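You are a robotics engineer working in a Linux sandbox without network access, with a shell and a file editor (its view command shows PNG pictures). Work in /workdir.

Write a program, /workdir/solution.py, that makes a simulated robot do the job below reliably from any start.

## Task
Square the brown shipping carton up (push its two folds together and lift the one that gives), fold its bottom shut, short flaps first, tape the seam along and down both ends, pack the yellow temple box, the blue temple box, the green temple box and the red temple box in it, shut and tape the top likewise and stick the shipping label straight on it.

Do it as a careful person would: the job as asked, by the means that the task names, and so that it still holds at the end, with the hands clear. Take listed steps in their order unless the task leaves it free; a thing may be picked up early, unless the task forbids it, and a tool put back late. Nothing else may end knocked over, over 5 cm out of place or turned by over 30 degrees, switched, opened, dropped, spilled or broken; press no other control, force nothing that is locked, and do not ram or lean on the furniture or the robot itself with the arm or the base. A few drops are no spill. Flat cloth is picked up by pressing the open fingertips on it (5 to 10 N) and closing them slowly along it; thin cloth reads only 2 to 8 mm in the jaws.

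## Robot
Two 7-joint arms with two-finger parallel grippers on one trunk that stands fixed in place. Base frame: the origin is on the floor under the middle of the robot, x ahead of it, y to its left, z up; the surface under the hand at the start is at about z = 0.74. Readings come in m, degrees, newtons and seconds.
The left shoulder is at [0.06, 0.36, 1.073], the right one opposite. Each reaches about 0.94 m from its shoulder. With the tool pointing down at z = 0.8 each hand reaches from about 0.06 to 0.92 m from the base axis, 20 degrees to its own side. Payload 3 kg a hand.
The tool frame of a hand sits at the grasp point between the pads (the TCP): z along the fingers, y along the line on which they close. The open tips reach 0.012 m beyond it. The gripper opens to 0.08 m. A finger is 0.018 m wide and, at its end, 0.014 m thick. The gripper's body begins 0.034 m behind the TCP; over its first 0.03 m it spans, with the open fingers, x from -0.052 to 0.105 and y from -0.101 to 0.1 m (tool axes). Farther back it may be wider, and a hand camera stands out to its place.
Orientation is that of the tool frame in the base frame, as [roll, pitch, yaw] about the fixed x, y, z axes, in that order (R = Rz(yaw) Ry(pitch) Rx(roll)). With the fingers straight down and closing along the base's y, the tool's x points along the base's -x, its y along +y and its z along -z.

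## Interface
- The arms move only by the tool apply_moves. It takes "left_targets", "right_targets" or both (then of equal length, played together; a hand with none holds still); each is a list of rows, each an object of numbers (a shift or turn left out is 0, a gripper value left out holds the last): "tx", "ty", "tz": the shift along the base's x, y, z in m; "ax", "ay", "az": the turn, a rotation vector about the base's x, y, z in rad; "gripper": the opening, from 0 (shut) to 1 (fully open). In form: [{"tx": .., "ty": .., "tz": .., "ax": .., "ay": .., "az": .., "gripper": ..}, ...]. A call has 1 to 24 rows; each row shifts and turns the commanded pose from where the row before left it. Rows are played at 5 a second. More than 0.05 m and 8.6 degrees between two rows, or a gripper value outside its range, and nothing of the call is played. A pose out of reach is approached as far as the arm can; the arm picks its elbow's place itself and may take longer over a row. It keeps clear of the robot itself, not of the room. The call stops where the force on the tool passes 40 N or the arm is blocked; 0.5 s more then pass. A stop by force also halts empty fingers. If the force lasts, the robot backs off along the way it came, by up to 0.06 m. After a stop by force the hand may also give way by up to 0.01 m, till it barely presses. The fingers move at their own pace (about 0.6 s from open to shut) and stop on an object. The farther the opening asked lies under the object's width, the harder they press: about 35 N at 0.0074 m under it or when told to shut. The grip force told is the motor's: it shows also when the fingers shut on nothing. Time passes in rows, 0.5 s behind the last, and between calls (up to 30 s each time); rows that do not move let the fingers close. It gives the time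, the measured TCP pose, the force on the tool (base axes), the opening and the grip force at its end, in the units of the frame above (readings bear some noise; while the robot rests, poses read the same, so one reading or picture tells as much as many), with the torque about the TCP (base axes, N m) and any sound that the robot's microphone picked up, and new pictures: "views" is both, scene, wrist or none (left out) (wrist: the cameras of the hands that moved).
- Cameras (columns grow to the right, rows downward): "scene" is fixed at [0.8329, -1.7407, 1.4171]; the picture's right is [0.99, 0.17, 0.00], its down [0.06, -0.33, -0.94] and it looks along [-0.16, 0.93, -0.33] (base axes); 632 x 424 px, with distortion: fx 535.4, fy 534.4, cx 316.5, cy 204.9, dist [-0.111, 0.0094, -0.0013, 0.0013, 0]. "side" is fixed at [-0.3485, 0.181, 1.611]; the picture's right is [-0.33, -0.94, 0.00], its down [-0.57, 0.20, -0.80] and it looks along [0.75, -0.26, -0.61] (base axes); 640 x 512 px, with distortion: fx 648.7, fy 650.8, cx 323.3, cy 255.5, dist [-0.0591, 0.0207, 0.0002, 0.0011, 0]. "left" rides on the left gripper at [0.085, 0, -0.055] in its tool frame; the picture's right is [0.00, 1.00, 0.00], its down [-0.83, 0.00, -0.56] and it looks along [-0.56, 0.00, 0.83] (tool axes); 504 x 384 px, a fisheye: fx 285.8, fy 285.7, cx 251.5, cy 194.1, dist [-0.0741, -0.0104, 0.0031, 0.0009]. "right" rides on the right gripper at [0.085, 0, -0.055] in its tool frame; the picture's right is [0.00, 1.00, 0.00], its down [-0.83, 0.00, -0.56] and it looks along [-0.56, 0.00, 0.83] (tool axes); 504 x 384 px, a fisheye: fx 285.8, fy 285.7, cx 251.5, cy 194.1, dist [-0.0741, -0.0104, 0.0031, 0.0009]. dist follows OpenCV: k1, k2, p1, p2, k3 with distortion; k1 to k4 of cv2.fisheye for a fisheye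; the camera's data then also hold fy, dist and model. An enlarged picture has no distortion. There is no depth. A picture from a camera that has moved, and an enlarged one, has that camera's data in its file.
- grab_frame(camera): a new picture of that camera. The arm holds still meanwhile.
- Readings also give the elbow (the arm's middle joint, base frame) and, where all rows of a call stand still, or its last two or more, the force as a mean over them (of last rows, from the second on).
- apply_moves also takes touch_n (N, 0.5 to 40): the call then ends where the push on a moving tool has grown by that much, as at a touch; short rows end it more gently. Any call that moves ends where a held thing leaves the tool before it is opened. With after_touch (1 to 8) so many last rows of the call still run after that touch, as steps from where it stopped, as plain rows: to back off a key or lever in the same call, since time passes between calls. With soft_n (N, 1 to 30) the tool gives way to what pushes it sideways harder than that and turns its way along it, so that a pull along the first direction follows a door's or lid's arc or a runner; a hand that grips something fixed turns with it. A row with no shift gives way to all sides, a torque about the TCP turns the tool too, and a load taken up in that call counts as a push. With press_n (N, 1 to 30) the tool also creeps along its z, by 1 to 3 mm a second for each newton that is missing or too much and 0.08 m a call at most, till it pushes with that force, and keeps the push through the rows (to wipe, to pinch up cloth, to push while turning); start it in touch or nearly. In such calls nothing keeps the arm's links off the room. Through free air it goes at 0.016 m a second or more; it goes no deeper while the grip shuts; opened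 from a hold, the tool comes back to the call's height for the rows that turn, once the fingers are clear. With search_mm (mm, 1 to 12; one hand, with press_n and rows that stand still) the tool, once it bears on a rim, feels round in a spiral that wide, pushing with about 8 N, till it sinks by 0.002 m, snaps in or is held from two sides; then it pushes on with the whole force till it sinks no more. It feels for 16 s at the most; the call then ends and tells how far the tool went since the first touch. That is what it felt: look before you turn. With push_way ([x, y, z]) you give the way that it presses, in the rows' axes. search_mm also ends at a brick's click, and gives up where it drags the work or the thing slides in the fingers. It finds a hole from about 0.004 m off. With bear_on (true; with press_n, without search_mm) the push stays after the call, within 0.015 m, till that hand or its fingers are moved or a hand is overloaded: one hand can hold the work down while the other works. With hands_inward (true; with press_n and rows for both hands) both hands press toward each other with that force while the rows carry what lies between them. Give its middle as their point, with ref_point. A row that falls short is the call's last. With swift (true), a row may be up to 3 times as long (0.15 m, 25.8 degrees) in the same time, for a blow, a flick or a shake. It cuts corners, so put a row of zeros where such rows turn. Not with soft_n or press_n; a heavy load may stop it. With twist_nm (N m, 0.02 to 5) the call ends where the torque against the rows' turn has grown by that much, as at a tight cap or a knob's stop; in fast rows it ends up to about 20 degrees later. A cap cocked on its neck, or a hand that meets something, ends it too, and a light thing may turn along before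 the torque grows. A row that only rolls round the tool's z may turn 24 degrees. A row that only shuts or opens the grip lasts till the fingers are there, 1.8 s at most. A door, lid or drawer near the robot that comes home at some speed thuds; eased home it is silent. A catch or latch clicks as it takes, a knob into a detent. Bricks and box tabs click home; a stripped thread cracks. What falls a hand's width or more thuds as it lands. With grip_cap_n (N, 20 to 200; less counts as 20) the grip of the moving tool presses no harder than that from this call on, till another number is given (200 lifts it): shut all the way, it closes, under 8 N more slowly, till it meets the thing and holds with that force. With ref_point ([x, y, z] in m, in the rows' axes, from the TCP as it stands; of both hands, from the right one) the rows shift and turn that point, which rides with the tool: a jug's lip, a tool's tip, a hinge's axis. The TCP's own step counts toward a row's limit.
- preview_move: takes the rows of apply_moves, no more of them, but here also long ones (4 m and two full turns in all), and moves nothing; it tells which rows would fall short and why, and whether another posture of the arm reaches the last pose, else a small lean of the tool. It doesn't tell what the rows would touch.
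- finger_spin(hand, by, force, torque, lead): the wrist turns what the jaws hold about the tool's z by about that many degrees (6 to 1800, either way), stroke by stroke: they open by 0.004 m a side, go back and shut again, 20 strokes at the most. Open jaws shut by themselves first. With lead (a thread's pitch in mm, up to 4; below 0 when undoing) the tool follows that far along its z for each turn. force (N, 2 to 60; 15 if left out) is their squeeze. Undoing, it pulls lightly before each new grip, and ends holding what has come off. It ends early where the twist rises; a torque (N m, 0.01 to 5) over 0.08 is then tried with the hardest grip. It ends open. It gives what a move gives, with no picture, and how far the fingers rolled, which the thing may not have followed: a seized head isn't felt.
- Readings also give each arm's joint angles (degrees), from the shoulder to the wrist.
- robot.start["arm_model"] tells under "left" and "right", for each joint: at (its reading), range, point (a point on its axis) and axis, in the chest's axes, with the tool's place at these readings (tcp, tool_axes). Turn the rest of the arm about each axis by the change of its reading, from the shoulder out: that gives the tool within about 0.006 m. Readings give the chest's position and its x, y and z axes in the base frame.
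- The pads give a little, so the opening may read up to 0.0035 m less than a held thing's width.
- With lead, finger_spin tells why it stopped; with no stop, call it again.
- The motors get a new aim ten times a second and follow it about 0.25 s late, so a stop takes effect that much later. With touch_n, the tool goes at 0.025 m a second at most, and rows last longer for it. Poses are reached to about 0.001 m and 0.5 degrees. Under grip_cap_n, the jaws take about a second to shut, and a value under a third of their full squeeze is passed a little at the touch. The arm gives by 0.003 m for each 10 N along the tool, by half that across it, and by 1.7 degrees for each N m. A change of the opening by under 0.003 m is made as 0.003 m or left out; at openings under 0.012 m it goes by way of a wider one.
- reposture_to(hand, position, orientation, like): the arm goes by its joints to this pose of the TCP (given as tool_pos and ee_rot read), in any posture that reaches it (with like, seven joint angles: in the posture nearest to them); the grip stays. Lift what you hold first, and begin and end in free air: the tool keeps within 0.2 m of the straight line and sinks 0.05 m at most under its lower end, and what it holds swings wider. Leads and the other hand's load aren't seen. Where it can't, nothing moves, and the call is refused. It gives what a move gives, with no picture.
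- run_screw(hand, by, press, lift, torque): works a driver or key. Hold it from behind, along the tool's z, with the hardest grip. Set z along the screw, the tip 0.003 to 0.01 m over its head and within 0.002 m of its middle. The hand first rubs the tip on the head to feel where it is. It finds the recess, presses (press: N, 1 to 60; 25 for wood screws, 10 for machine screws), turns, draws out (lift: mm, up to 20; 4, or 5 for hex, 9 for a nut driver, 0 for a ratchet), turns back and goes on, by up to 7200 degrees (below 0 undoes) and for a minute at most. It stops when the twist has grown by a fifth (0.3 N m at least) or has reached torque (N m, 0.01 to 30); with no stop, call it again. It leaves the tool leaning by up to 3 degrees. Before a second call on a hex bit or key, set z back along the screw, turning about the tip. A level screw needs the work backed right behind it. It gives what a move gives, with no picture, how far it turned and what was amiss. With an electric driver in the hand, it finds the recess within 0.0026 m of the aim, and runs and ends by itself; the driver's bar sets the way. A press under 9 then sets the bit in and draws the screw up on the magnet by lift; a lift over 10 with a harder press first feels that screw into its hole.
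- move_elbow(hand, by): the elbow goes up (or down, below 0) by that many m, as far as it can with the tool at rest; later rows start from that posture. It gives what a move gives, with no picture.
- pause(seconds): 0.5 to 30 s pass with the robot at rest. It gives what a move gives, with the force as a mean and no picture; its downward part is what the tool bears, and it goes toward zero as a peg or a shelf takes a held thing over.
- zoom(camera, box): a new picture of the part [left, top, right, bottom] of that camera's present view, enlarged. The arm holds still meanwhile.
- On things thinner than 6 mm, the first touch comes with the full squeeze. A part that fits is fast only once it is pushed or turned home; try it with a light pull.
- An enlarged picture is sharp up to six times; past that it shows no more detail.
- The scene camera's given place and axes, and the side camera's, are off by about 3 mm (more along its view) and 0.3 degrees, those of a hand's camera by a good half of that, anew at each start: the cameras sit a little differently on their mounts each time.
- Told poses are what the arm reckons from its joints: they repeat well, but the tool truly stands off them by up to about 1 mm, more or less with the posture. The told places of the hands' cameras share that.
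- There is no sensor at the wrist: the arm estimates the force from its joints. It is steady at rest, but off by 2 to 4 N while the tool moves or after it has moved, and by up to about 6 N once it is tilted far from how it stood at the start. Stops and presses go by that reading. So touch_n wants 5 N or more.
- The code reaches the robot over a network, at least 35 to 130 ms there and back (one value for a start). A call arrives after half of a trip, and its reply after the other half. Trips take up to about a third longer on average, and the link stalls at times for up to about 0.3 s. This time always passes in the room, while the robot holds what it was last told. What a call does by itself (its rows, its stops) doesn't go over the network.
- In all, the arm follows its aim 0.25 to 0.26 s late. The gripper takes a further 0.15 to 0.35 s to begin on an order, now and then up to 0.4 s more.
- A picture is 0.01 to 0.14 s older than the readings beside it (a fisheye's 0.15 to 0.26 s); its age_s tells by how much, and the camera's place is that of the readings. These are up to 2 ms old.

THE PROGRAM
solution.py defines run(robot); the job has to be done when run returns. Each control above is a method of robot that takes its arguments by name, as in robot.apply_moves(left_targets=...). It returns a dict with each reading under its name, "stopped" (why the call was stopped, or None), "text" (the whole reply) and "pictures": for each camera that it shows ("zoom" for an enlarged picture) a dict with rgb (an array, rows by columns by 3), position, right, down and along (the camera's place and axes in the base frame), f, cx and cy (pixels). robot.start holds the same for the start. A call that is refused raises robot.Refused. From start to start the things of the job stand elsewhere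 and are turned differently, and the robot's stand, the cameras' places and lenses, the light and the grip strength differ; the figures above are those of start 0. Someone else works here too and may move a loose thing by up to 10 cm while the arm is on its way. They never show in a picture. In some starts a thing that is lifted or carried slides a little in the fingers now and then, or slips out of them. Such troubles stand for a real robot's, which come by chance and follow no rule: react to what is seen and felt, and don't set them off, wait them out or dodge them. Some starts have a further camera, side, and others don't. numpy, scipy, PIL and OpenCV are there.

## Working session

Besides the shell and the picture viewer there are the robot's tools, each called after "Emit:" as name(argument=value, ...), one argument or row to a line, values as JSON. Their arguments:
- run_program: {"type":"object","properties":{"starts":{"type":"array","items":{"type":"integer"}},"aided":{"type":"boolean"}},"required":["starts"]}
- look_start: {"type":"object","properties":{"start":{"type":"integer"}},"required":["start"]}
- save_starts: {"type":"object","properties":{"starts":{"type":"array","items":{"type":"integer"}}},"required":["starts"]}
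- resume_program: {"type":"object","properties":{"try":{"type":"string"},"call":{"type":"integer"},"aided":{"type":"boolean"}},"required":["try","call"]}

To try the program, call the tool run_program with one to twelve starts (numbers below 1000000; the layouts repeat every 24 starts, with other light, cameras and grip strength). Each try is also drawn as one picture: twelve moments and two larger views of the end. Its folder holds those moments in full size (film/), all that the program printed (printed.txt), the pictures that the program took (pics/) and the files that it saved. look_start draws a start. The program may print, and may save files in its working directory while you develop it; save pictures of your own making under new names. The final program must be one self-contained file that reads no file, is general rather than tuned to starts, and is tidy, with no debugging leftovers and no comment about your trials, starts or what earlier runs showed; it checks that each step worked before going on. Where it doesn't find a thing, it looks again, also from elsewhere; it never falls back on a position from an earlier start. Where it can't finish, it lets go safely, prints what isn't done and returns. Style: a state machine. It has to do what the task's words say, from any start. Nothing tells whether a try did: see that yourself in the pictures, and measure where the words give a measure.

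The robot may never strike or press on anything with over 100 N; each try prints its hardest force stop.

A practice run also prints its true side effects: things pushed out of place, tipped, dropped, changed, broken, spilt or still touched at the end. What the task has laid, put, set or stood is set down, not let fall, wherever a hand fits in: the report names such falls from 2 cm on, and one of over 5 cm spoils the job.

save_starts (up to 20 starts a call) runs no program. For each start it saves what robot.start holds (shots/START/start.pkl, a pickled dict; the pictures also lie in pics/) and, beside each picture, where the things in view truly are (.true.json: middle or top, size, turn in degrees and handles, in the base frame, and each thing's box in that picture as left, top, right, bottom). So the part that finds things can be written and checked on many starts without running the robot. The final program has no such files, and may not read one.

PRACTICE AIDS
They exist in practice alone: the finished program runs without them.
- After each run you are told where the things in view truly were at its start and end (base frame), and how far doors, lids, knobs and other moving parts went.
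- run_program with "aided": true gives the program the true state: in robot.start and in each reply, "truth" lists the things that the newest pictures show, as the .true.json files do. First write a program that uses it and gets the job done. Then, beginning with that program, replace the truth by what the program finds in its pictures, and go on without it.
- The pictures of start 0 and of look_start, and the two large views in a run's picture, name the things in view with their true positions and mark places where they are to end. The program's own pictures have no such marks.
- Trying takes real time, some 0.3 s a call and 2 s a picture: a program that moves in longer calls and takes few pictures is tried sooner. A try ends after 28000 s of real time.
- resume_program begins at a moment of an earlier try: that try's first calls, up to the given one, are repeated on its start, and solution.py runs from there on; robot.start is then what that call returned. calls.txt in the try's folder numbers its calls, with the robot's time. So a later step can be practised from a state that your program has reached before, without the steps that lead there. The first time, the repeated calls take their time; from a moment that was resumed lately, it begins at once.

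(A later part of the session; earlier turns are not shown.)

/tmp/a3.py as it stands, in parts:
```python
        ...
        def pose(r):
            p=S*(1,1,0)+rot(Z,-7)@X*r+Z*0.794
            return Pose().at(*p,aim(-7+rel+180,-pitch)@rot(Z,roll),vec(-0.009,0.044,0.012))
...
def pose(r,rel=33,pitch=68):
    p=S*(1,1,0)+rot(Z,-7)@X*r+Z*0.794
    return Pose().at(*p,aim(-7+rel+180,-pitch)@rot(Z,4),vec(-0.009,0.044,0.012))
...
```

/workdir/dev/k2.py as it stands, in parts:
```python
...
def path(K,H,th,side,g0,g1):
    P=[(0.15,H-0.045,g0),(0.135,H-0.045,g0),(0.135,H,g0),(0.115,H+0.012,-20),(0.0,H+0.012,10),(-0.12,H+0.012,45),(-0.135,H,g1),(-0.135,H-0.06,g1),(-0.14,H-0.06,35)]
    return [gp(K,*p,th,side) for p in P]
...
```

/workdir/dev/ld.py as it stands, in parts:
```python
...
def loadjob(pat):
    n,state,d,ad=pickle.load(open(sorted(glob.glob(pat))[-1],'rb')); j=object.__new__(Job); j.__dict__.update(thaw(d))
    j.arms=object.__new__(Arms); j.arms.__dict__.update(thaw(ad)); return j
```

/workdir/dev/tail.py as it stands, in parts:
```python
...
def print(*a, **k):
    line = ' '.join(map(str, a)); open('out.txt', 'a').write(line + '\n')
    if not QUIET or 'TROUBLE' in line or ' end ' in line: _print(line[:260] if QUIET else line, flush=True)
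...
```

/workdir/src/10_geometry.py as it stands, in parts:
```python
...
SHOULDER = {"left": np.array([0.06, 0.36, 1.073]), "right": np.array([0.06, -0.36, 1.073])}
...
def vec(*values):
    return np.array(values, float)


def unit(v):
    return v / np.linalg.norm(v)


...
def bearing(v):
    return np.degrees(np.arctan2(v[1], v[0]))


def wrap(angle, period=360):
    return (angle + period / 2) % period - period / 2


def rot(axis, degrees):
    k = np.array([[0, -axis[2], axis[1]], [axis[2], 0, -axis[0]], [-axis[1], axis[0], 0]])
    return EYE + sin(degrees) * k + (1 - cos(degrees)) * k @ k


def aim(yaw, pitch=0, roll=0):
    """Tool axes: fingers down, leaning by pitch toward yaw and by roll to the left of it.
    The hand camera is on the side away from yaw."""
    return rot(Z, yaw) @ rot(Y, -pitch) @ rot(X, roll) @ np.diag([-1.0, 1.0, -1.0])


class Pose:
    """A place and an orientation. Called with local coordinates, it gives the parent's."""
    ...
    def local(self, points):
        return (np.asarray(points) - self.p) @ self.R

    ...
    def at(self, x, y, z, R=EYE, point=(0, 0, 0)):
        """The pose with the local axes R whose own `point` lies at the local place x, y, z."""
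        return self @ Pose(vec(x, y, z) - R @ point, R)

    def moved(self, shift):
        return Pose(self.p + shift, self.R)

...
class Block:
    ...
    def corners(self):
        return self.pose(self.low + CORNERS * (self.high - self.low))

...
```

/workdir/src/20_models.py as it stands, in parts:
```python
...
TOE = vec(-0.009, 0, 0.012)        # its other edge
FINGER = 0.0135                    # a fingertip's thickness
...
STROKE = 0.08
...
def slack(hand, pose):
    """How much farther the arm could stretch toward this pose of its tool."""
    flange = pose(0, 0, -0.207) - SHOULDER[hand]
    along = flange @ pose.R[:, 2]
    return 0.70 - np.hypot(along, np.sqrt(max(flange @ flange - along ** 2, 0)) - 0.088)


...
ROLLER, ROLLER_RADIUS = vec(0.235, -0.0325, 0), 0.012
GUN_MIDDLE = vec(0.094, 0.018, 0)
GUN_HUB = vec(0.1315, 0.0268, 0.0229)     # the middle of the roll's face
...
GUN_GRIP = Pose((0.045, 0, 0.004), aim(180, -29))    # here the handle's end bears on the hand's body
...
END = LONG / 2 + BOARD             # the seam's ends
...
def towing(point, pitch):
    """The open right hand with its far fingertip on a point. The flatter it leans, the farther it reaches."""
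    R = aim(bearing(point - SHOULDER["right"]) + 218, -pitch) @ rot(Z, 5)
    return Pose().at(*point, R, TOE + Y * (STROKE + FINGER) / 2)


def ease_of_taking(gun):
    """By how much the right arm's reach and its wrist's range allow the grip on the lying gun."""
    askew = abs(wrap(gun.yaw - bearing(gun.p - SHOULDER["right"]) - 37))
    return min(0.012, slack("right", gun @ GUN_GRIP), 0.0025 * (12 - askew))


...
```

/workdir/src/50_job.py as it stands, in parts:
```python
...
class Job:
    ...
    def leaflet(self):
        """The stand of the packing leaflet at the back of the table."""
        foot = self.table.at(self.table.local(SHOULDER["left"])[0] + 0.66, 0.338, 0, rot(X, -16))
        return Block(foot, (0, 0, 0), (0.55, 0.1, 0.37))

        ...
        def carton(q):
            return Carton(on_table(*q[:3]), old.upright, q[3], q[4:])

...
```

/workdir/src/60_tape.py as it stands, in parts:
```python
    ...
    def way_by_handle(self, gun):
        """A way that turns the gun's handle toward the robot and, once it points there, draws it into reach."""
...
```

```bash
cd /workdir; cat dev/gt.py; cat /tmp/a5.py; ls runs/094_start30 | head -50; tail -30 runs/094_start30/calls.txt; cat dev/tail.py
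```

```text
from ins import *
import copy
class Fake:
    def __init__(s): s.target={'right':PARKED['right']}
    def fly(s,**k): pass
    def move(s,**k): s.target={'right':k['right'][-1] if isinstance(k['right'],list) else k['right']}
    def reposture(s,*a): pass
def sim(j,gun,verbose=False):
    j=copy.copy(j); j.arms=Fake(); j.gun=gun; out=[]
    def swing(angle):
        r=Job.swing_gun(j,angle)
        if r: j.gun=swung(j.gun,angle); out.append(f'swing{angle}')
        return r
    memo={}
    def wot(spot,guns):
        w=Job.way_of_towing(j,spot,guns)
        if w: memo[id(w)]=(w,spot,guns)
        return w
    def tow(way):
        _,spot,guns=memo[id(way)]; j.gun=guns[-1]
        out.append(('roll' if spot[2]>0.02 else f'handle{spot[0]*1000:.0f}')+f'({wrap(guns[-1].yaw-guns[0].yaw):.0f},{np.linalg.norm(guns[-1](GUN_PIVOT)-guns[0](GUN_PIVOT))*1000:.0f})')
    j.swing_gun=swing; j.tow_gun=tow; j.way_of_towing=wot; j.see_gun=lambda: j.gun
    for _ in range(6):
        if ease_of_taking(j.gun)>=0.003: return True,out
        try: j.shift_gun()
        except Trouble: return False,out
    return False,out
if __name__=='__main__':
    seen={}
    for f in sorted(glob.glob('runs/0[7-9]*/st_*_find_gun_home.pkl')):
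        s=int(f.split('start')[1].split('/')[0])%24; j=loadjob(f)
        if j.gun_place is None and not j.carton.upright: seen[s]=j
    for s,j in sorted(seen.items()): s in (6,8) and print(s,sim(j,j.gun),round(max(ease_of_taking(swung(j.gun,a)) for a in range(-44,0,2)),4))
    print('180',sim(seen[12],on_table(1.04,-0.517,114.5,GUN_HEIGHT)))
    for s in (12,):
      j=seen[s]
      for x in (0.22,0.3,0.38,0.46):
        for y in (-0.02,0.05,0.13,0.2):
            row=''
            hub=j.carton.pose(x,y,0)
            for yaw in range(-150,181,30):
                g=on_table(*hub[:2],yaw,GUN_HEIGHT).at(-0.1315,-0.0268,0)
                if clearance(np.vstack(gun_shapes(g)+[g(ROLLER)]),j.carton.boards()+[j.leaflet()])<0 or j.table.local(hub)[1]<0.03: row+=' .'; continue
                ok,o=sim(j,g); row+=f' {len(o)}' if ok else ' X'
            print(s,x,y,f"r{np.linalg.norm((hub-SHOULDER['right'])[:2]):.2f} v{j.table.local(hub)[1]:.2f}",row,flush=True)
import sys; sys.path.insert(0,'/workdir/dev')
from ins import *
import lib0
run=sys.argv[1]; ims=[]
T=Pose((0,0,.74),rot(Z,-45))
for f in sorted(glob.glob(run+'/pics/*_right.png')):
    d=loadpic(f)
    if 'position' in d and d['position'][1]<-0.45 and d['position'][0]>0.6 and d['position'][2]>1.0:
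        s=Shot(d,white(run),[],FINGER_ROW)
        u,v=np.meshgrid(np.arange(0.85,1.40,0.001),np.arange(0.62,0.08,-0.001))
        P=T(np.dstack([u,v,np.full_like(u,0.004)]).reshape(-1,3))
        px=lib0.project(d,P).reshape(u.shape+(2,)).astype(np.float32)
        im=cv2.remap(d['rgb'][:,:,::-1].copy(),px[...,0],px[...,1],cv2.INTER_LINEAR)
        for k in np.arange(0.9,1.4,0.1): cv2.line(im,(int((k-.85)*1000),0),(int((k-.85)*1000),540),(255,255,0),1); cv2.putText(im,f'{k:.1f}',(int((k-.85)*1000),530),0,0.4,(0,255,255))
        for k in np.arange(0.1,0.61,0.1): cv2.line(im,(0,int((.62-k)*1000)),(550,int((.62-k)*1000)),(255,255,0),1); cv2.putText(im,f'{k:.1f}',(2,int((.62-k)*1000)),0,0.4,(0,255,255))
        cv2.putText(im,os.path.basename(f),(30,20),0,0.6,(0,255,255),2); ims.append(im)
print(len(ims)); cv2.imwrite('/tmp/m.png',np.hstack(ims[:3]))
calls.txt
film
film.png
fit_003_002.jpg
fit_003_003.jpg
fit_003_004.jpg
fit_003_005.jpg
fit_003_006.jpg
fit_003_007.jpg
fit_003_008.jpg
fit_003_009.jpg
fit_003_010.jpg
fit_003_011.jpg
fit_003_012.jpg
fit_006_013.jpg
fit_018_014.jpg
fit_034_015.jpg
fit_036_016.jpg
fit_036_017.jpg
fit_036_018.jpg
fit_036_019.jpg
fit_048_020.jpg
fit_060_021.jpg
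fit_070_022.jpg
fit_084_023.jpg
fit_086_024.jpg
fit_095_025.jpg
fit_101_026.jpg
fit_101_027.jpg
fit_117_028.jpg
fit_119_029.jpg
fit_128_030.jpg
fit_134_031.jpg
fit_134_032.jpg
fit_139_033.jpg
fit_158_034.jpg
fit_174_035.jpg
fit_176_036.jpg
fit_178_037.jpg
fit_182_038.jpg
log.txt
out.txt
pics
printed.txt
solution.py
st_000_survey.pkl
st_003_open_tube.pkl
st_018_stand_up.pkl
st_034_square.pkl
st_048_fold_short_flaps.pkl
153 345.0 s apply_moves
154 346.7 s apply_moves
155 352.1 s apply_moves
156 352.8 s apply_moves
157 352.9 s grab_frame
158 352.9 s grab_frame
159 358.8 s reposture_to
160 360.9 s reposture_to
161 363.8 s apply_moves
162 365.4 s apply_moves
163 367.0 s apply_moves
164 369.9 s apply_moves
165 373.9 s apply_moves
166 375.4 s apply_moves
167 377.8 s apply_moves
168 383.2 s apply_moves
169 384.5 s apply_moves
170 386.7 s apply_moves
171 388.4 s apply_moves
172 389.4 s apply_moves
173 391.3 s apply_moves
174 391.4 s grab_frame
175 396.4 s apply_moves
176 396.5 s grab_frame
177 400.9 s reposture_to
178 401.0 s grab_frame
179 403.9 s apply_moves
180 405.9 s apply_moves
181 408.2 s apply_moves
182 408.3 s grab_frame


# ======== DEV ========
import pickle, os, glob, time, traceback, sys
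np.set_printoptions(precision=3, suppress=True, linewidth=200)
_fit = fit; LOG = [0]
def fit(sights, model, *a, **k):
    r = _fit(sights, model, *a, **k); ims = []
    for v, w in sights:
        im = np.dstack([w * 100 + 128] * 3).astype(np.uint8); im[~v.shown] = (90, 60, 60)
        cs, _ = cv2.findContours(v.outline(model(r[0])), cv2.RETR_LIST, cv2.CHAIN_APPROX_NONE); cv2.drawContours(im, cs, -1, (0, 0, 255), 1)
        cv2.putText(im, f'{r[1]:.2f}', (5, 25), 0, 0.8, (0, 255, 255), 2); ims.append(im)
    LOG.append(r[1]); cv2.imwrite(f'fit_{D.n:03d}_{len(LOG):03d}.jpg', np.hstack(ims)); return r
class D: heard = ''; n = 0; truth = {}; job = None
class Proxy:
    def __init__(s, r): s._r = r; s.start = r.start; s.Refused = r.Refused
    def __getattr__(s, k):
        def f(**a):
            r = getattr(s._r, k)(**a); D.n += 1; D.heard += ' ' + (r.get('heard') or '')
            for t in r.get('truth') or []: D.truth[t['name'].replace('brown shipping ', '')] = dict(t, n=D.n)
            D.log.write(f"{D.n} {k} t={r.get('t')} " + ' '.join(f"{h[0]}{mm(r[h + '_tool_pos'])} F{mm(r[h + '_ft_force'], 1)} w{r[h + '_width'] * 1000:.1f} q{mm(r[h + '_joint angles'], 1)}" for h in SHOULDER if h + '_width' in r and (h + '_targets' in a or a.get('hand') == h)) + f" {r.get('heard') or ''} {r.get('stopped') or ''} {' '.join(l for l in r.get('text', '').splitlines() if 'out of reach' in l)} | {joints()} {cart() if D.job and D.job.carton else ''}\n"); D.log.flush()
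            return r
        return f
def mm(x, k=1000): return '[' + ' '.join(f'{a * k:.0f}' for a in x) + ']'
def joints():
    o = ''
    for n, t in sorted(D.truth.items()):
        if 'now' in t and abs(t['now']) > 1.5 and 'back wall' not in n and 'right wall' not in n and t['n'] >= D.n - 2:
            w = n.split()[1:]; o += {'back': 'K'}.get(w[0], w[0][0].upper()) + w[1][0] + f"{t['now']:.0f} "
    return o
def rep(tag='', hands=('left', 'right'), pic=None, jt=True):
    j = D.job; a = j.arms
    if pic: a.call('grab_frame', camera=pic)
    K = j.carton.pose if j.carton else j.flat or Pose()
    print(' ', D.n, tag, joints() if jt else '', ' '.join(f"{h[0]}{mm(K.local(a.pose(h).p))} F{mm(a.force(h) @ K.R, 1)} w{a.opening(h) * 1000:.0f} e{np.linalg.norm(a.pose(h).p - a.target[h].p) * 1000:.0f}" for h in hands), flush=True)
_see = Job.see_carton
def see(s, *a, **k):
    old = s.carton
    try: return _see(s, *a, **k)
    finally:
        c = s.carton; o = f"  {D.n} see d{mm(old.pose.local(c.pose.p)[:2])} y{c.pose.yaw:.1f} sh{c.shear:.0f} fl{mm(c.flaps, 1)} s{LOG[-1]:.2f}"
        t = D.truth.get('carton')
        if t and t['n'] >= D.n - 2:
            b = vec(cos(c.shear), sin(c.shear), 0) * SHORT / 2 + Y * BOARD / 2; p = c.pose.local(t['centre'])
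            o += f" err{mm((p - b * np.sign(p[1]))[:2])} {wrap(t['yaw'] - c.pose.yaw, 180):.1f} " + joints()
        print(o, flush=True)
Job.see_carton = see
_seel = Job.see_lying
def seel(s, *a, **k):
    old = s.flat
    try: return _seel(s, *a, **k)
    finally:
        t = D.truth.get('carton'); print(f"  {D.n} lying d{mm(old.local(s.flat.p)[:2])} sh{s.shear:.0f} s{LOG[-1]:.2f}", f"err{mm(s.flat.local(t['centre'])[:2])} {t['yaw'] - s.flat.yaw:.1f} " + joints() if t else '', flush=True)
Job.see_lying = seel
def dev_job(robot):
    D.log = open('log.txt', 'w'); robot = Proxy(robot); state = 'survey'
    if RESUME:
        D.n, state, d, ad = pickle.load(open(RESUME, 'rb'))
        def thaw(x):
            if isinstance(x, tuple) and len(x) == 3 and isinstance(x[0], str) and x[0] == 'obj':
                o = object.__new__(globals()[x[1]]); o.__dict__.update(thaw(x[2])); return o
            return {k: thaw(v) for k, v in x.items()} if isinstance(x, dict) else [thaw(v) for v in x] if isinstance(x, list) else x
        robot.start = dict(robot.start, pictures={h: {'rgb': np.ones((384, 504, 3))} for h in SHOULDER})
        job = Job(robot); job.__dict__.update(thaw(d)); now = job.arms.now; job.arms.__dict__.update(thaw(ad)); job.arms.now.update(now)
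    else: job = Job(robot)
    for h in SHOULDER:
        if np.linalg.norm(job.arms.pose(h).p - job.arms.target[h].p) > 0.02: job.arms.settle(h)
    D.job = job; return job, START or state
def save(job, state):
    def freeze(x):
        if isinstance(x, (Pose, Block, Carton)): return ('obj', type(x).__name__, freeze(x.__dict__))
        return {k: freeze(v) for k, v in x.items() if k not in ('pictures', 'truth')} if isinstance(x, dict) else [freeze(v) for v in x] if isinstance(x, list) else x
    pickle.dump((D.n, state, freeze({k: v for k, v in job.__dict__.items() if k != 'arms'}), freeze({k: v for k, v in job.arms.__dict__.items() if k != 'robot'})), open(f'st_{D.n:03d}_{state}.pkl', 'wb'))
QUIET = False; _print = print
def print(*a, **k):
    line = ' '.join(map(str, a)); open('out.txt', 'a').write(line + '\n')
    if not QUIET or 'TROUBLE' in line or ' end ' in line: _print(line[:260] if QUIET else line, flush=True)
def run(robot):
    job, state = dev_job(robot); t0 = time.time(); first = True; visits = collections.Counter()
    while state and hasattr(job, state) and (first or state != STOP):
        visits[state] += 1
        if visits[state] > (4 if RECOVERY.get(state) == state else 14): state = 'give_up'
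        save(job, state); print(D.n, state, f"t={job.arms.now['t']:.0f} real={time.time() - t0:.0f}", flush=True); first = False
        try: state = getattr(job, state)()
        except Trouble as e:
            print(D.n, 'TROUBLE', state, str(e)[:130], [f'{f.name}:{f.lineno}' for f in traceback.extract_tb(sys.exc_info()[2])[1:3]]); rep()
            state = RECOVERY.get(state, 'give_up')
    save(job, state); print(D.n, 'end', state, f"real={time.time() - t0:.0f}", job.to_do, {k: v for k, v in visits.items() if k in ('shift_box', 'take_gun', 'pick_box')})
def zoom_at(cam, P, half=60):
    sys.path.insert(0,'/workdir/dev'); import lib0
    a=D.job.arms; pic=a.call('grab_frame',camera=cam)['pictures'][cam] if cam not in D.__dict__ else getattr(D,cam); setattr(D,cam,pic) if cam in('scene','side') else None
    u,v=lib0.project(pic,P)[0]; H,W=pic['rgb'].shape[:2]; hv=half*H/W
    u=np.clip(u,half,W-half); v=np.clip(v,hv,H-hv); a.call('zoom',camera=cam,box=[int(u-half),int(v-hv),int(u+half),int(v+hv)])
_sg = Job.see_gun
def sg(s):
    g = _sg(s); t = D.truth.get('red tape gun'); h = s.gun_home
    print(f"  {D.n} gun y{g.yaw:.0f} moved{mm(g(GUN_MIDDLE) - h(GUN_MIDDLE))} slack{slack('right', g @ GUN_GRIP) * 1000:.0f} s{LOG[-1]:.2f}", f"err{mm(g.local(t['handles'][0]))} {t['yaw'] - g.yaw:.0f}" if t and t['n'] >= D.n - 1 else '', flush=True); return g
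Job.see_gun = sg
_sh = Job.see_gun_in_hand
def sh(s):
    try: _sh(s)
    finally:
        g = s.arms.pose('right') @ s.grip.inverse(); t = D.truth.get('red tape gun')
        print(f"  {D.n} inhand d{mm(s.grip.p - GUN_GRIP.p)} piv{np.degrees(turn_between(GUN_GRIP, s.grip)[1]):.1f} s{LOG[-1]:.2f} w{s.arms.opening('right') * 1000:.1f} grip{s.arms.now['right_gripper_force']:.0f}", f"err h{mm(g.local(t['handles'][0]))} c{mm(g.local(t['centre']) - GUN_MIDDLE)}" if t and t['n'] >= D.n - 1 else '', flush=True)
Job.see_gun_in_hand = sh
def cart():
    c = D.job.carton; t = D.truth.get('carton')
    if not t or t['n'] < D.n - 2: return ''
    b = Y * (SHORT + BOARD) / 2; p = c.pose.local(t['centre'])
    return f"cart{mm((p - b * np.sign(p[1]))[:2])} {wrap(t['yaw'] - c.pose.yaw, 180):.1f}"
_lt = Job.lay_tape
def lt(s, *st):
    n = D.n; D.heard = ''
    try: return _lt(s, *st)
    finally:
        a = s.arms; K = s.carton.pose; r = s.grip.local(ROLLER)
        print(f"  {n}-{D.n} lay {st[0][0]*1000:.0f}..{st[-1][0]*1000:.0f} depth{s.depth*1000:.1f} w{a.opening('right')*1000:.1f} q{mm(a.joints('right'), 1)} {cart()} {''.join(w[0] for w in D.heard.split())}", flush=True)
Job.lay_tape = lt
_sb = Job.see_boxes
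def sb(s, reach):
    old = dict(getattr(D, 'boxes', {})); r = _sb(s, reach); o = ''; D.boxes = {**old, **{c: s.boxes[c].pose.p for c in r}}
    o += ''.join(f' MOVED {c}{mm(s.boxes[c].pose.p - old[c])}' for c in r if c in old and np.linalg.norm(s.boxes[c].pose.p - old[c]) > 0.015)
    for c in r:
        t = D.truth.get(c + ' temple box'); b = s.boxes[c]
        o += f" {c[0]}{'N' * int(b.high[2] > 0.04)}" + (f"{mm(b.pose.local(t['centre'])[:2])}{wrap(t['yaw'] - b.pose.yaw, 180):.0f}" if t and t['n'] >= D.n - 1 else '')
    print(f"  {D.n} boxes{o}", flush=True); return r
Job.see_boxes = sb
_hb = Job.see_held_box
def hb(s, shot, c):
    try: return _hb(s, shot, c)
    finally:
        t = D.truth.get(c + ' temple box'); h = s.held
        print(f"  {D.n} held c{mm(h.pose(0, 0, h.high[2] / 2))} tilt{np.degrees(np.arcsin(h.pose.R[0, 2])):.0f} s{LOG[-1]:.2f} w{s.arms.opening('right') * 1000:.0f}", f"true{mm(s.arms.pose('right').local(t['centre']))}" if t and t['n'] >= D.n - 1 else '', flush=True)
Job.see_held_box = hb
_li = Job.look_inside
def li(s):
    r = _li(s); K = s.carton.pose
    print(f"  {D.n} inside", ' '.join(c[0] + mm(v) for c, v in r.items()), '| true', ' '.join(f"{c[0]}{mm(K.local(t['centre']))}{wrap(t['yaw'] - K.yaw - 90, 180):.0f}" for c in r for t in [D.truth.get(c + ' temple box')] if t and t['n'] >= D.n - 1), flush=True); return r
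Job.look_inside = li
_ssl = Job.see_stuck_label
def ssl(s):
    r = _ssl(s); t = D.truth.get('shipping label'); K = s.carton.pose
    print(f"  {D.n} stuck {mm(K.local(r.p)[:2])} {wrap(r.yaw - K.yaw, 180):.1f} s{LOG[-1]:.2f}", f"true{mm(K.local(t['centre']))} {wrap(t['yaw'] - D.truth['carton']['yaw'], 90):.0f} tilt{t['tilt']}" if t else ''); return r
Job.see_stuck_label = ssl
_bl = bare_length
def bare_length(shots, c):
    r = _bl(shots, c); print(f"  {D.n} bare {r * 1000:.0f}"); return r
_bo = Job.bear_on
def bo(s, st):
    try: return _bo(s, st)
    finally:
        if st[1] == -90 or st[1] == 90: print(f"    {D.n} bear {st[0] * 1000:.0f} {lag(s, st)} d{s.depth * 1000:.1f}")
def lag(s, st):
    a = s.arms; r = s.grip.local(ROLLER); n = s.carton.pose.R @ vec(sin(st[1]), 0, cos(st[1]))
    return f"lag{(a.pose('right')(r) - a.target['right'](r)) @ n * 1000:.1f} F{a.force('right') @ n:.1f}"
Job.bear_on = bo
_sr = Job.set_roller
def sr(s, st, cant=0):
    old = Job.see_gun_in_hand
    def spy(s): print(f"    {D.n} free {lag(s, st)} cant{cant}"); return old(s)
    Job.see_gun_in_hand = spy
    try: return _sr(s, st, cant)
    finally: Job.see_gun_in_hand = old
Job.set_roller = sr
_carry = Job.carry
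def carry(s, *st):
    try: return _carry(s, *st)
    finally:
        A, turn, tilt = st[-1]; B = A.at(0, 0, 0, rot(X, turn)); t = D.truth.get('carton'); a = s.arms
        if t: 
            p = B.local(t['centre']); print(f"  {D.n} carried gap{s.gap*1000:.0f} skew{s.skew:.1f} N{(a.force('right') - a.force('left')) @ A.R[:, 0] / 2:.1f} F{mm(p)} lag{wrap(np.degrees(np.arctan2(p[2], p[1])) - np.degrees(np.arctan2(0.0228, 0.0868 * np.sign(p[1])))):.0f} n{t['n']}")
Job.carry = carry
_tg = Job.tow_gun
def tg(s, way):
    n = D.n
    try: return _tg(s, way)
    finally: print(f"  {n}-{D.n} tow {len(way)} from{mm(way[0].p)} to{mm(way[-1].p)} slack{slack('right', way[0]) * 1000:.0f}")
Job.tow_gun = tg
```

View /tmp/m.png

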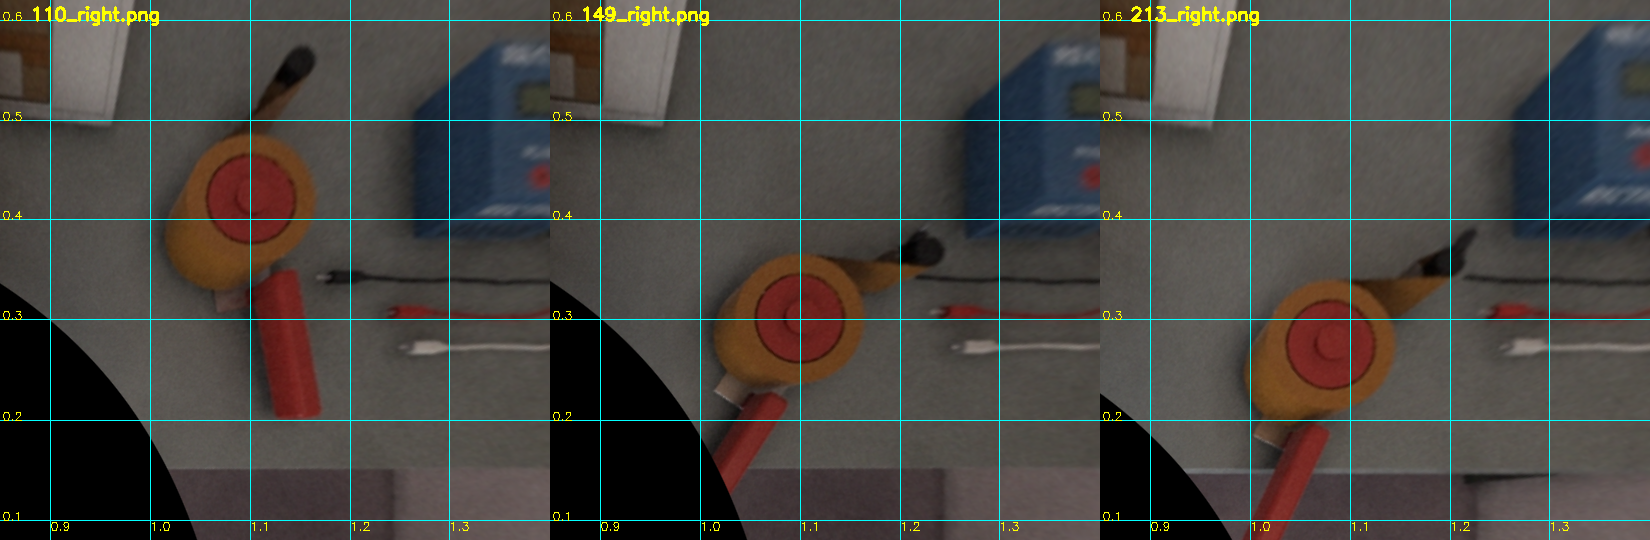

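```bash
cd /workdir; grep -n "gun\|tow" runs/094_start30/out.txt; sed -n 86,96p runs/094_start30/log.txt | cut -c1-220; cat dev/ins.py dev/ld.py | head -60; ls runs/094_start30/st_*
```

```text
14:84 find_gun_home t=186 real=184
15:  86 gun y54 moved[-2 3 0] slack-149 s0.86 
16:86 take_gun t=190 real=189
17:86 shift_gun t=190 real=189
18:  86-92 tow 8 from[921 -605 802] to[753 -565 802] slack-16
19:92 look_again_for_gun t=208 real=206
27:117 find_gun_home t=267 real=265
28:  119 gun y11 moved[-90 -51 0] slack-1 s0.85 
29:119 take_gun t=271 real=270
30:119 shift_gun t=271 real=270
31:  119-125 tow 8 from[773 -569 802] to[746 -605 802] slack114
32:125 look_again_for_gun t=286 real=286
45:174 find_gun_home t=391 real=389
46:  176 gun y19 moved[-38 -18 0] slack16 s0.86 
47:176 take_gun t=396 real=396
49:182 end bring_gun real=413 ['tape its bottom', 'pack the boxes', 'fold its top', 'tape its top', 'put the tape gun back', 'stick the label on straight'] {'take_gun': 3}
86 grab_frame t=None     | Kb90 Kt5 Fb90 Lb90 Lw88 Rb90  cart[-3 -1] -1.1
87 apply_moves t=191.4 r[876 -508 1020] F[-1 2 4] w79.9 q[-10 46 -1 62 3 51 -7]    | Kb90 Kt5 Fb90 Lb90 Lw88 Rb90  cart[-3 -1] -1.1
88 reposture_to t=194.4 r[902 -599 932] F[-3 -2 -2] w79.9 q[-16 58 -6 63 97 38 74]    | Kb90 Kt5 Fb90 Lb90 Lw88 Rb90  cart[-3 -1] -1.1
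89 apply_moves t=197.0 r[922 -604 810] F[-0 0 1] w79.9 q[-17 86 -6 32 94 37 80]    | Kb90 Kt5 Fb90 Lb90 Lw88 Rb90  cart[-3 -1] -1.1
90 apply_moves t=200.3 r[919 -604 791] F[-2 -1 1] w79.9 q[-18 91 -1 25 88 35 81]  stopped in row 12 (right hand): the force on the tool changed by as much as was asked; the commanded pose now lies on the row's line, as f
91 apply_moves t=205.2 r[753 -564 791] F[-1 1 -0] w79.9 q[-32 50 12 98 117 40 32]    | Kb86 Fb87 Lb90 Lw88 Rb90  cart[-3 -3] -1.1
92 apply_moves t=208.2 r[752 -564 941] F[-2 0 -1] w79.9 q[-33 31 13 106 109 35 47]    | Kb86 Kt3 Fb87 Lb90 Lw88 Rb90  cart[-3 -3] -1.1
93 reposture_to t=211.5 r[500 -500 1120] F[0 1 -1] w79.9 q[-20 -17 2 129 1 68 -38]    | Kb86 Kt3 Fb87 Lb90 Lw88 Rb90  cart[-3 -3] -1.1
94 apply_moves t=214.1 r[634 -369 1134] F[-0 -1 1] w79.9 q[-10 -5 5 120 18 51 -52]    | Kb86 Kt3 Fb87 Lb90 Lw88 Rb90  cart[-3 -3] -1.1
95 grab_frame t=None     | Kb86 Kt3 Fb87 Lb90 Lw88 Rb90  cart[-3 -3] -1.1
96 apply_moves t=219.0 l[610 -174 1095] F[-0 -3 2] w47.7 q[47 23 0 101 46 8 -51] r[627 -375 1172] F[-1 -1 -0] w79.9 q[-10 -8 5 117 17 57 -51]    | Kb53 Kt2 Fb53 Lb89 Lw88 Rb89  cart[-4 -0] -0.7
from ld import *
def white(run): return white_of(loadpic(run+'/pics/000_right.png'))
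def getshot(run,n,last=FINGER_ROW): return Shot(loadpic(f'{run}/pics/{n:03d}_right.png'),white(run),[],last)
def gather():
    out=[]
    for run in sorted(glob.glob('runs/0[6-9]*')):
        if int(run[5:8])<69 or not os.path.exists(run+'/pics/000_right.png'): continue
        for f in sorted(glob.glob(run+'/pics/*_right.json')):
            if 'true' in f: continue
            d=json.load(open(f))
            if 'along' not in d: continue
            if not (1.15<d['position'][2]<1.18 and d['along'][2]<-0.88): continue
            n=int(os.path.basename(f)[:3]); s=getshot(run,n)
            R=s.pose.R; tool=R@np.array([[0,1,0],[-.83,0,-.56],[-.56,0,.83]]); 
            rim=s.pose.p+tool@(0.24*vec(-sin(20),0,cos(20)))
            if abs(rim[2]-0.9288)>0.008: continue
            c=Carton(on_table(*rim[:2],bearing(-tool[:,0])-90),True)
            p=Patch(s,s.pose(np.array([[[0.0,0.03,0.1],[0.025,0.03,0.1],[-0.025,0.03,0.1],[0,0.015,0.1]]])))
            rgb=s.picture['rgb'][285:320,235:270].reshape(-1,3).mean(0)
            out.append((run,n,c.pose.p,c.pose.yaw))
    return out
if __name__=='__main__':
    o=gather(); print(len(o)); keep=[]
    for run,n,p,yaw in o:
        s=getshot(run,n); c=Carton(on_table(*p[:2],yaw),True)
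        sights=carton_sights([s],c.pose(0,0,0.07),0.26)
        sc=agreement(sights,corners_of(c.boards()))
        # held box: bright sticker and colour between the fingers
        v=Patch(s,s.pose(np.dstack(np.meshgrid(np.linspace(-0.035,0.035,40),np.linspace(0.0,0.018,8))+(np.full((8,40),0.1),))))
        held=max((v.evidence(k)>0.3).mean() for k in PACKING_ORDER)>0.08
        if not held and sc>-0.2: keep.append((run,n,p,yaw))
    print(len(keep)); pickle.dump(keep,open('/tmp/inside.pkl','wb'))
    print(collections.Counter(k[0][5:] for k in keep))
"load the built sources without the dev tail; helpers to load pictures and states"
import glob,json,pickle,sys,os
sys.path.insert(0,'/workdir/dev')
exec(''.join(open(f).read() for f in sorted(glob.glob('/workdir/src/[1-9]*.py'))))
np.set_printoptions(precision=3,suppress=True,linewidth=200)
def loadpic(f):
    d=json.load(open(f[:-4]+'.json')); d['rgb']=cv2.imread(f)[:,:,::-1].copy(); return d
def loadshot(f,last_row=FINGER_ROW):
    run=os.path.dirname(f); cam=f[:-4].split('_')[-1]; st=sorted(glob.glob(run+'/../st_*.pkl'))[0]
    return Shot(loadpic(f),pickle.load(open(st,'rb'))[3]['white'][cam],[],last_row)
def thaw(x):
    if isinstance(x,tuple) and len(x)==3 and isinstance(x[0],str) and x[0]=='obj':
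        o=object.__new__(globals()[x[1]]); o.__dict__.update(thaw(x[2])); return o
    return {k:thaw(v) for k,v in x.items()} if isinstance(x,dict) else [thaw(v) for v in x] if isinstance(x,list) else x
def loadjob(pat):
    n,state,d,ad=pickle.load(open(sorted(glob.glob(pat))[-1],'rb')); j=object.__new__(Job); j.__dict__.update(thaw(d))
    j.arms=object.__new__(Arms); j.arms.__dict__.update(thaw(ad)); return j
runs/094_start30/st_000_survey.pkl
runs/094_start30/st_003_open_tube.pkl
runs/094_start30/st_018_stand_up.pkl
runs/094_start30/st_034_square.pkl
runs/094_start30/st_048_fold_short_flaps.pkl
runs/094_start30/st_070_fold_long_flaps.pkl
runs/094_start30/st_084_find_gun_home.pkl
runs/094_start30/st_086_shift_gun.pkl
runs/094_start30/st_086_take_gun.pkl
runs/094_start30/st_092_look_again_for_gun.pkl
runs/094_start30/st_095_recover_folding.pkl
runs/094_start30/st_101_fold_short_flaps.pkl
runs/094_start30/st_103_fold_long_flaps.pkl
runs/094_start30/st_117_find_gun_home.pkl
runs/094_start30/st_119_shift_gun.pkl
runs/094_start30/st_119_take_gun.pkl
runs/094_start30/st_125_look_again_for_gun.pkl
runs/094_start30/st_128_recover_folding.pkl
runs/094_start30/st_134_fold_short_flaps.pkl
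runs/094_start30/st_136_bring_back.pkl
runs/094_start30/st_158_fold_short_flaps.pkl
runs/094_start30/st_160_fold_long_flaps.pkl
runs/094_start30/st_174_find_gun_home.pkl
runs/094_start30/st_176_take_gun.pkl
runs/094_start30/st_182_bring_gun.pkl
```

```bash
cd /workdir; cat > /tmp/b1.py <<'EOF'
import sys; sys.path.insert(0,'/workdir/dev')
from ins import *
T=Pose((0,0,.74),rot(Z,-45))
j0=loadjob('runs/094_start30/st_086_shift_gun.pkl'); j1=loadjob('runs/094_start30/st_119_shift_gun.pkl'); j2=loadjob('runs/094_start30/st_176_take_gun.pkl')
def show(g): return f"yawT {g.yaw+45:.1f} end{T.local(g(-0.052,0,0))[:2]} hub{T.local(g(GUN_HUB))[:2]} roller{T.local(g(ROLLER))[:2]} slack {slack('right',g@GUN_GRIP):.3f} ease {ease_of_taking(g):.3f}"
for j in (j0,j1,j2): print(show(j.gun))
print('table',T.local(j0.table.p),j0.table.yaw)
for j,jn in ((j0,j1),(j1,j2)):
    w=j.way_by_handle(j.gun); pts=np.array([p(TOE+Y*(STROKE+FINGER)/2) for p in w]); print(T.local(pts)[:,:2].T); print('spot',j.gun.local(pts[0]),'end in new gun',jn.gun.local(pts[-1]))
    spot=j.gun.local(pts[0])
    for ax in (0.06,0.08,0.1,0.12,0.14,0.16):
      for ay in (0,0.027):
        g=j.gun; A=vec(ax,ay,spot[2])
        for a,b in zip(pts,pts[1:]):
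            for s in np.linspace(0,1,20)[1:]:
                p=a+(b-a)*s; d=g(A)-p; yaw=bearing(d)-bearing(A-spot); g=Pose(p-rot(Z,yaw)@spot,rot(Z,yaw))
        print(ax,ay,show(g))
EOF
python3 /tmp/b1.py
```

```text
yawT 98.9 end[1.123 0.21 ] hub[1.068 0.387] roller[1.11  0.499] slack -0.149 ease -0.149
yawT 55.7 end[0.988 0.121] hub[1.069 0.287] roller[1.177 0.34 ] slack -0.001 ease -0.001
yawT 64.0 end[0.993 0.073] hub[1.049 0.25 ] roller[1.148 0.317] slack 0.016 ease 0.012
table [0.654 0.147 0.   ] -44.73550230212126
[[1.123 1.104 1.086 1.067 1.048 1.029 1.01  0.975]
 [0.21  0.205 0.202 0.201 0.201 0.203 0.207 0.118]]
spot [-0.052  0.     0.016] end in new gun [-0.061  0.009  0.016]
0.06 0 yawT 58.0 end[0.975 0.118] hub[1.05  0.288] roller[1.155 0.344] slack 0.011 ease 0.011
0.06 0.027 yawT 49.6 end[0.975 0.118] hub[1.074 0.275] roller[1.186 0.316] slack 0.009 ease -0.007
0.08 0 yawT 60.1 end[0.975 0.118] hub[1.043 0.291] roller[1.146 0.351] slack 0.012 ease 0.012
0.08 0.027 yawT 53.8 end[0.975 0.118] hub[1.062 0.282] roller[1.171 0.331] slack 0.010 ease 0.003
0.1 0 yawT 62.4 end[0.975 0.118] hub[1.036 0.293] roller[1.137 0.357] slack 0.013 ease 0.012
0.1 0.027 yawT 57.5 end[0.975 0.118] hub[1.051 0.287] roller[1.157 0.343] slack 0.011 ease 0.011
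0.12 0 yawT 64.5 end[0.975 0.118] hub[1.03  0.295] roller[1.128 0.363] slack 0.013 ease 0.012
0.12 0.027 yawT 60.6 end[0.975 0.118] hub[1.042 0.291] roller[1.144 0.352] slack 0.012 ease 0.012
0.14 0 yawT 66.6 end[0.975 0.118] hub[1.024 0.297] roller[1.119 0.369] slack 0.014 ease 0.012
0.14 0.027 yawT 63.4 end[0.975 0.118] hub[1.033 0.294] roller[1.133 0.36 ] slack 0.013 ease 0.012
0.16 0 yawT 68.4 end[0.975 0.118] hub[1.018 0.299] roller[1.111 0.373] slack 0.014 ease 0.012
0.16 0.027 yawT 65.8 end[0.975 0.118] hub[1.026 0.297] roller[1.122 0.367] slack 0.013 ease 0.012
[[0.988 0.992 0.996 1.    1.004 1.008 1.012 0.993]
 [0.121 0.119 0.117 0.115 0.114 0.112 0.111 0.074]]
spot [-0.052 -0.     0.016] end in new gun [-0.051  0.     0.016]
0.06 0 yawT 67.2 end[0.993 0.074] hub[1.04  0.254] roller[1.135 0.326] slack 0.016 ease 0.012
0.06 0.027 yawT 62.9 end[0.993 0.074] hub[1.053 0.25 ] roller[1.153 0.315] slack 0.015 ease 0.012
0.08 0 yawT 65.9 end[0.993 0.074] hub[1.044 0.253] roller[1.14  0.323] slack 0.016 ease 0.012
0.08 0.027 yawT 62.8 end[0.993 0.074] hub[1.054 0.25 ] roller[1.154 0.315] slack 0.015 ease 0.012
0.1 0 yawT 64.9 end[0.993 0.074] hub[1.047 0.252] roller[1.145 0.32 ] slack 0.016 ease 0.012
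0.1 0.027 yawT 62.5 end[0.993 0.074] hub[1.054 0.249] roller[1.155 0.314] slack 0.015 ease 0.012
0.12 0 yawT 64.1 end[0.993 0.074] hub[1.05  0.251] roller[1.148 0.318] slack 0.015 ease 0.012
0.12 0.027 yawT 62.2 end[0.993 0.074] hub[1.055 0.249] roller[1.156 0.313] slack 0.015 ease 0.012
0.14 0 yawT 63.3 end[0.993 0.074] hub[1.052 0.25 ] roller[1.151 0.316] slack 0.015 ease 0.012
0.14 0.027 yawT 61.8 end[0.993 0.074] hub[1.056 0.249] roller[1.158 0.312] slack 0.015 ease 0.012
0.16 0 yawT 62.8 end[0.993 0.074] hub[1.054 0.25 ] roller[1.154 0.314] slack 0.015 ease 0.012
0.16 0.027 yawT 61.5 end[0.993 0.074] hub[1.057 0.248] roller[1.159 0.311] slack 0.015 ease 0.012
```

```bash
cd /workdir; cat dev/kin.py | head -50; cat > /tmp/b2.py <<'EOF'
import sys; sys.path.insert(0,'/workdir/dev')
from ins import *
T=Pose((0,0,.74),rot(Z,-45))
j=loadjob('runs/094_start30/st_086_shift_gun.pkl'); g0=j.gun
A=vec(0.09,0.027,0)
for ang in (0,-10,-20,-30,-40):
    g=g0.at(*A,rot(Z,ang),A)
    print(ang,'roller',T.local(g(ROLLER))[:2],'askew',round(wrap(g.yaw-bearing(g.p-SHOULDER['right'])),0),[f"{slack('right',g.at(*GUN_GRIP.p,rot(X,-r),GUN_GRIP.p)@GUN_GRIP):.3f}" for r in (0,10,20,30,40)])
for yaw in range(58,100,4):
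    best=None
    for du in np.arange(0,-0.25,-0.005):
        for dv in np.arange(0,-0.2,-0.005):
            g=g0.at(*GUN_MIDDLE,rot(Z,yaw-98.9),GUN_MIDDLE).moved(T.R@vec(du,dv,0))
            if ease_of_taking(g)>0.004 and (best is None or np.hypot(du,dv)<best[0]): best=(np.hypot(du,dv),du,dv)
    print(yaw,best and np.round(best,3))
EOF
python3 /tmp/b2.py
```

```text
from lib0 import *
LO=A(-164,-99,-164,6,-164,-33,-209); HI=A(164,99,164,174,164,179,119)
SH={'right':A(0.06,-0.36,1.073),'left':A(0.06,0.36,1.073)}
MIR=np.diag([1.,-1,1])
def Rzs(a):
    c,s=np.cos(a),np.sin(a); o,l=np.zeros_like(a),np.ones_like(a)
    return np.stack([c,-s,o,s,c,o,o,o,l],-1).reshape(a.shape+(3,3))
def Rys(a):
    c,s=np.cos(a),np.sin(a); o,l=np.zeros_like(a),np.ones_like(a)
    return np.stack([c,o,s,o,l,o,-s,o,c],-1).reshape(a.shape+(3,3))
def chain(h,q):
    "points: shoulder, upper, elbow, fore, wrist, o7, tcp; R"
    q=np.radians(np.atleast_2d(A(q))); R=Rzs(q[:,0])@Rys(q[:,1]); P=[np.zeros((len(q),3))]
    P.append(R@A(0,0,.316)); R=R@Rzs(q[:,2]); P.append(P[-1]+R@A(.0825,0,0)); R=R@Rys(q[:,3])
    P.append(P[-1]+R@A(-.0825,0,0.08)); P.append(P[-1]+R@A(0,0,.304)); R=R@Rzs(q[:,4])@Rys(q[:,5])
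    P.append(P[-1]+R@A(-.088,0,0)); R=R@Rzs(q[:,6]); P.append(P[-1]+R@A(0,0,.207))
    P=np.stack(P,1)
    if h=='left': P=P@MIR; R=MIR@R@MIR
    return P+SH[h],R
def iks(h,p,R,n=330,flip=False):
    "all postures (degrees) within the joint ranges"
    d=A(p)-SH[h]
    if h=='left': d=MIR@d; R=MIR@R@MIR
    q7=np.radians(np.linspace(LO[6],HI[6],n)); R6=R@Rzs(-q7)
    W=d-0.207*R[:,2]+0.088*R6[:,:,0]
    a,b=np.hypot(.0825,.316),np.hypot(.0825,.384)
    c=((W**2).sum(1)-a*a-b*b)/(2*a*b); ok=np.abs(c)<1
    q4=np.arccos(np.clip(c,-1,1))+np.arctan2(.0825,.316)+np.arctan2(.0825,.384)
    w4=Rys(-q4)@A(.0825,0,.316)+A(-.0825,0,.384)
    e=np.einsum('nji,nj->ni',R6,W); r=np.hypot(e[:,0],e[:,2]); ok&=np.abs(w4[:,2])<r
    out=[]
    for s in(1,-1):
        q6=-np.arctan2(e[:,0],e[:,2])+s*np.arccos(np.clip(w4[:,2]/r,-1,1))
        q5=np.arctan2(-e[:,1]*np.sign(w4[:,0]),(e[:,0]*np.cos(q6)+e[:,2]*np.sin(q6))*np.sign(w4[:,0]))
        R3=R6@Rys(-q6)@Rzs(-q5)@Rys(-q4)
        q2=np.arccos(np.clip(R3[:,2,2],-1,1)); q1=np.arctan2(R3[:,1,2],R3[:,0,2]); q3=np.arctan2(R3[:,2,1],-R3[:,2,0])
        for f in(0,1):
            Q=np.column_stack([q1+f*np.pi,q2*(1-2*f),q3+f*np.pi,q4,q5,q6,q7])
            Q[:,:6]=(Q[:,:6]+np.pi)%(2*np.pi)-np.pi
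            Q=np.degrees(Q[ok]); out.append(Q[((Q>LO)&(Q<HI)).all(1)])
    return np.vstack(out)
def margin(Q):
    m=np.minimum(Q-LO,HI-Q); m[...,3]=np.minimum(m[...,3],Q[...,3]-45); return m.min(-1)
def dense(W,step=0.03,ang=6):
    out=[W[0]]
    for (p,R),(q,S) in zip(W[:-1],W[1:]):
        rv=Rot.from_matrix(S@R.T).as_rotvec(); k=int(max(1,np.ceil(np.linalg.norm(q-p)/step),np.ceil(np.degrees(np.linalg.norm(rv))/ang)))
        out+=[(p+(q-p)*i/k,Rot.from_rotvec(rv*i/k).as_matrix()@R) for i in range(1,k+1)]
    return out
def best_path(h,W,jump=18,q0=None,score=None):
0 roller [1.11  0.499] askew 69.0 ['-0.149', '-0.125', '-0.106', '-0.092', '-0.084']
-10 roller [1.136 0.49 ] askew 59.0 ['-0.127', '-0.106', '-0.090', '-0.079', '-0.074']
-20 roller [1.16  0.477] askew 48.0 ['-0.107', '-0.090', '-0.077', '-0.069', '-0.066']
-30 roller [1.182 0.46 ] askew 38.0 ['-0.089', '-0.076', '-0.067', '-0.061', '-0.058']
-40 roller [1.2  0.44] askew 27.0 ['-0.074', '-0.065', '-0.059', '-0.055', '-0.053']
58 [ 0.085 -0.06  -0.06 ]
62 [ 0.087 -0.08  -0.035]
66 [ 0.092 -0.08  -0.045]
70 [ 0.098 -0.09  -0.04 ]
74 [ 0.105 -0.095 -0.045]
78 [ 0.112 -0.1   -0.05 ]
82 [ 0.135 -0.135 -0.01 ]
86 [ 0.215 -0.215  0.   ]
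90 None
94 None
98 None
```

```bash
cd /workdir; cat > /tmp/b3.py <<'EOF'
import sys; sys.path.insert(0,'/workdir/dev')
from ins import *
T=Pose((0,0,.74),rot(Z,-45))
j=loadjob('runs/094_start30/st_086_shift_gun.pkl'); g=j.gun
hub=g(GUN_HUB); d=unit((SHOULDER['right']-hub)*(1,1,0))
for name,p in (('end',g(-0.052,0,0.016)),('rim42',hub+0.042*d),('rim47',hub+0.047*d)):
    print(name,round(np.linalg.norm((p-SHOULDER['right'])[:2]),3),[f"{slack('right',towing(p,k)):.3f}" for k in (35,45,55,60,67,75)])
    for off in (180,195,210,218,230,245,260):
        row=[]
        for k in (35,45,55,60,67,75):
            R=aim(bearing(p-SHOULDER['right'])+off,-k)@rot(Z,5); P=Pose().at(*p,R,TOE+Y*(STROKE+FINGER)/2); row.append(f"{slack('right',P):.3f}")
        print('   ',off,row)
print(j.carton.pose.yaw,T.local(j.carton.pose.p), T.local(j.carton.pose(END,0.085,0)), T.local(j.carton.pose(END,-0.085,0)))
print(T.local(j.leaflet().corners()))
EOF
python3 /tmp/b3.py
```

```text
end 0.928 ['-0.043', '-0.030', '-0.021', '-0.019', '-0.016', '-0.015']
    180 ['-0.057', '-0.045', '-0.041', '-0.042', '-0.048', '-0.052']
    195 ['-0.047', '-0.034', '-0.029', '-0.029', '-0.030', '-0.029']
    210 ['-0.042', '-0.029', '-0.021', '-0.018', '-0.016', '-0.014']
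    218 ['-0.043', '-0.030', '-0.021', '-0.019', '-0.016', '-0.015']
    230 ['-0.049', '-0.038', '-0.031', '-0.029', '-0.027', '-0.028']
    245 ['-0.064', '-0.058', '-0.056', '-0.056', '-0.057', '-0.060']
    260 ['-0.088', '-0.089', '-0.093', '-0.096', '-0.101', '-0.108']
rim42 0.934 ['-0.049', '-0.035', '-0.026', '-0.024', '-0.021', '-0.020']
    180 ['-0.062', '-0.050', '-0.045', '-0.047', '-0.052', '-0.057']
    195 ['-0.052', '-0.039', '-0.033', '-0.033', '-0.034', '-0.034']
    210 ['-0.048', '-0.034', '-0.026', '-0.023', '-0.021', '-0.019']
    218 ['-0.049', '-0.035', '-0.026', '-0.024', '-0.021', '-0.020']
    230 ['-0.054', '-0.043', '-0.036', '-0.034', '-0.032', '-0.032']
    245 ['-0.070', '-0.064', '-0.061', '-0.061', '-0.062', '-0.065']
    260 ['-0.093', '-0.095', '-0.099', '-0.102', '-0.106', '-0.113']
rim47 0.929 ['-0.044', '-0.030', '-0.022', '-0.019', '-0.016', '-0.015']
    180 ['-0.058', '-0.045', '-0.041', '-0.042', '-0.047', '-0.053']
    195 ['-0.047', '-0.034', '-0.029', '-0.028', '-0.030', '-0.029']
    210 ['-0.043', '-0.029', '-0.021', '-0.018', '-0.016', '-0.014']
    218 ['-0.044', '-0.030', '-0.022', '-0.019', '-0.016', '-0.015']
    230 ['-0.049', '-0.038', '-0.031', '-0.029', '-0.027', '-0.028']
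    245 ['-0.065', '-0.059', '-0.056', '-0.056', '-0.057', '-0.060']
    260 ['-0.089', '-0.090', '-0.094', '-0.097', '-0.101', '-0.108']
-51.94925551437857 [0.681 0.287 0.   ] [0.814 0.357 0.   ] [0.793 0.188 0.   ]
[[ 0.447  0.484  0.   ]
 [ 0.447  0.586  0.356]
 [ 0.447  0.58  -0.028]
 [ 0.446  0.682  0.328]
 [ 0.997  0.486  0.   ]
 [ 0.997  0.588  0.356]
 [ 0.997  0.582 -0.028]
 [ 0.996  0.684  0.328]]
```

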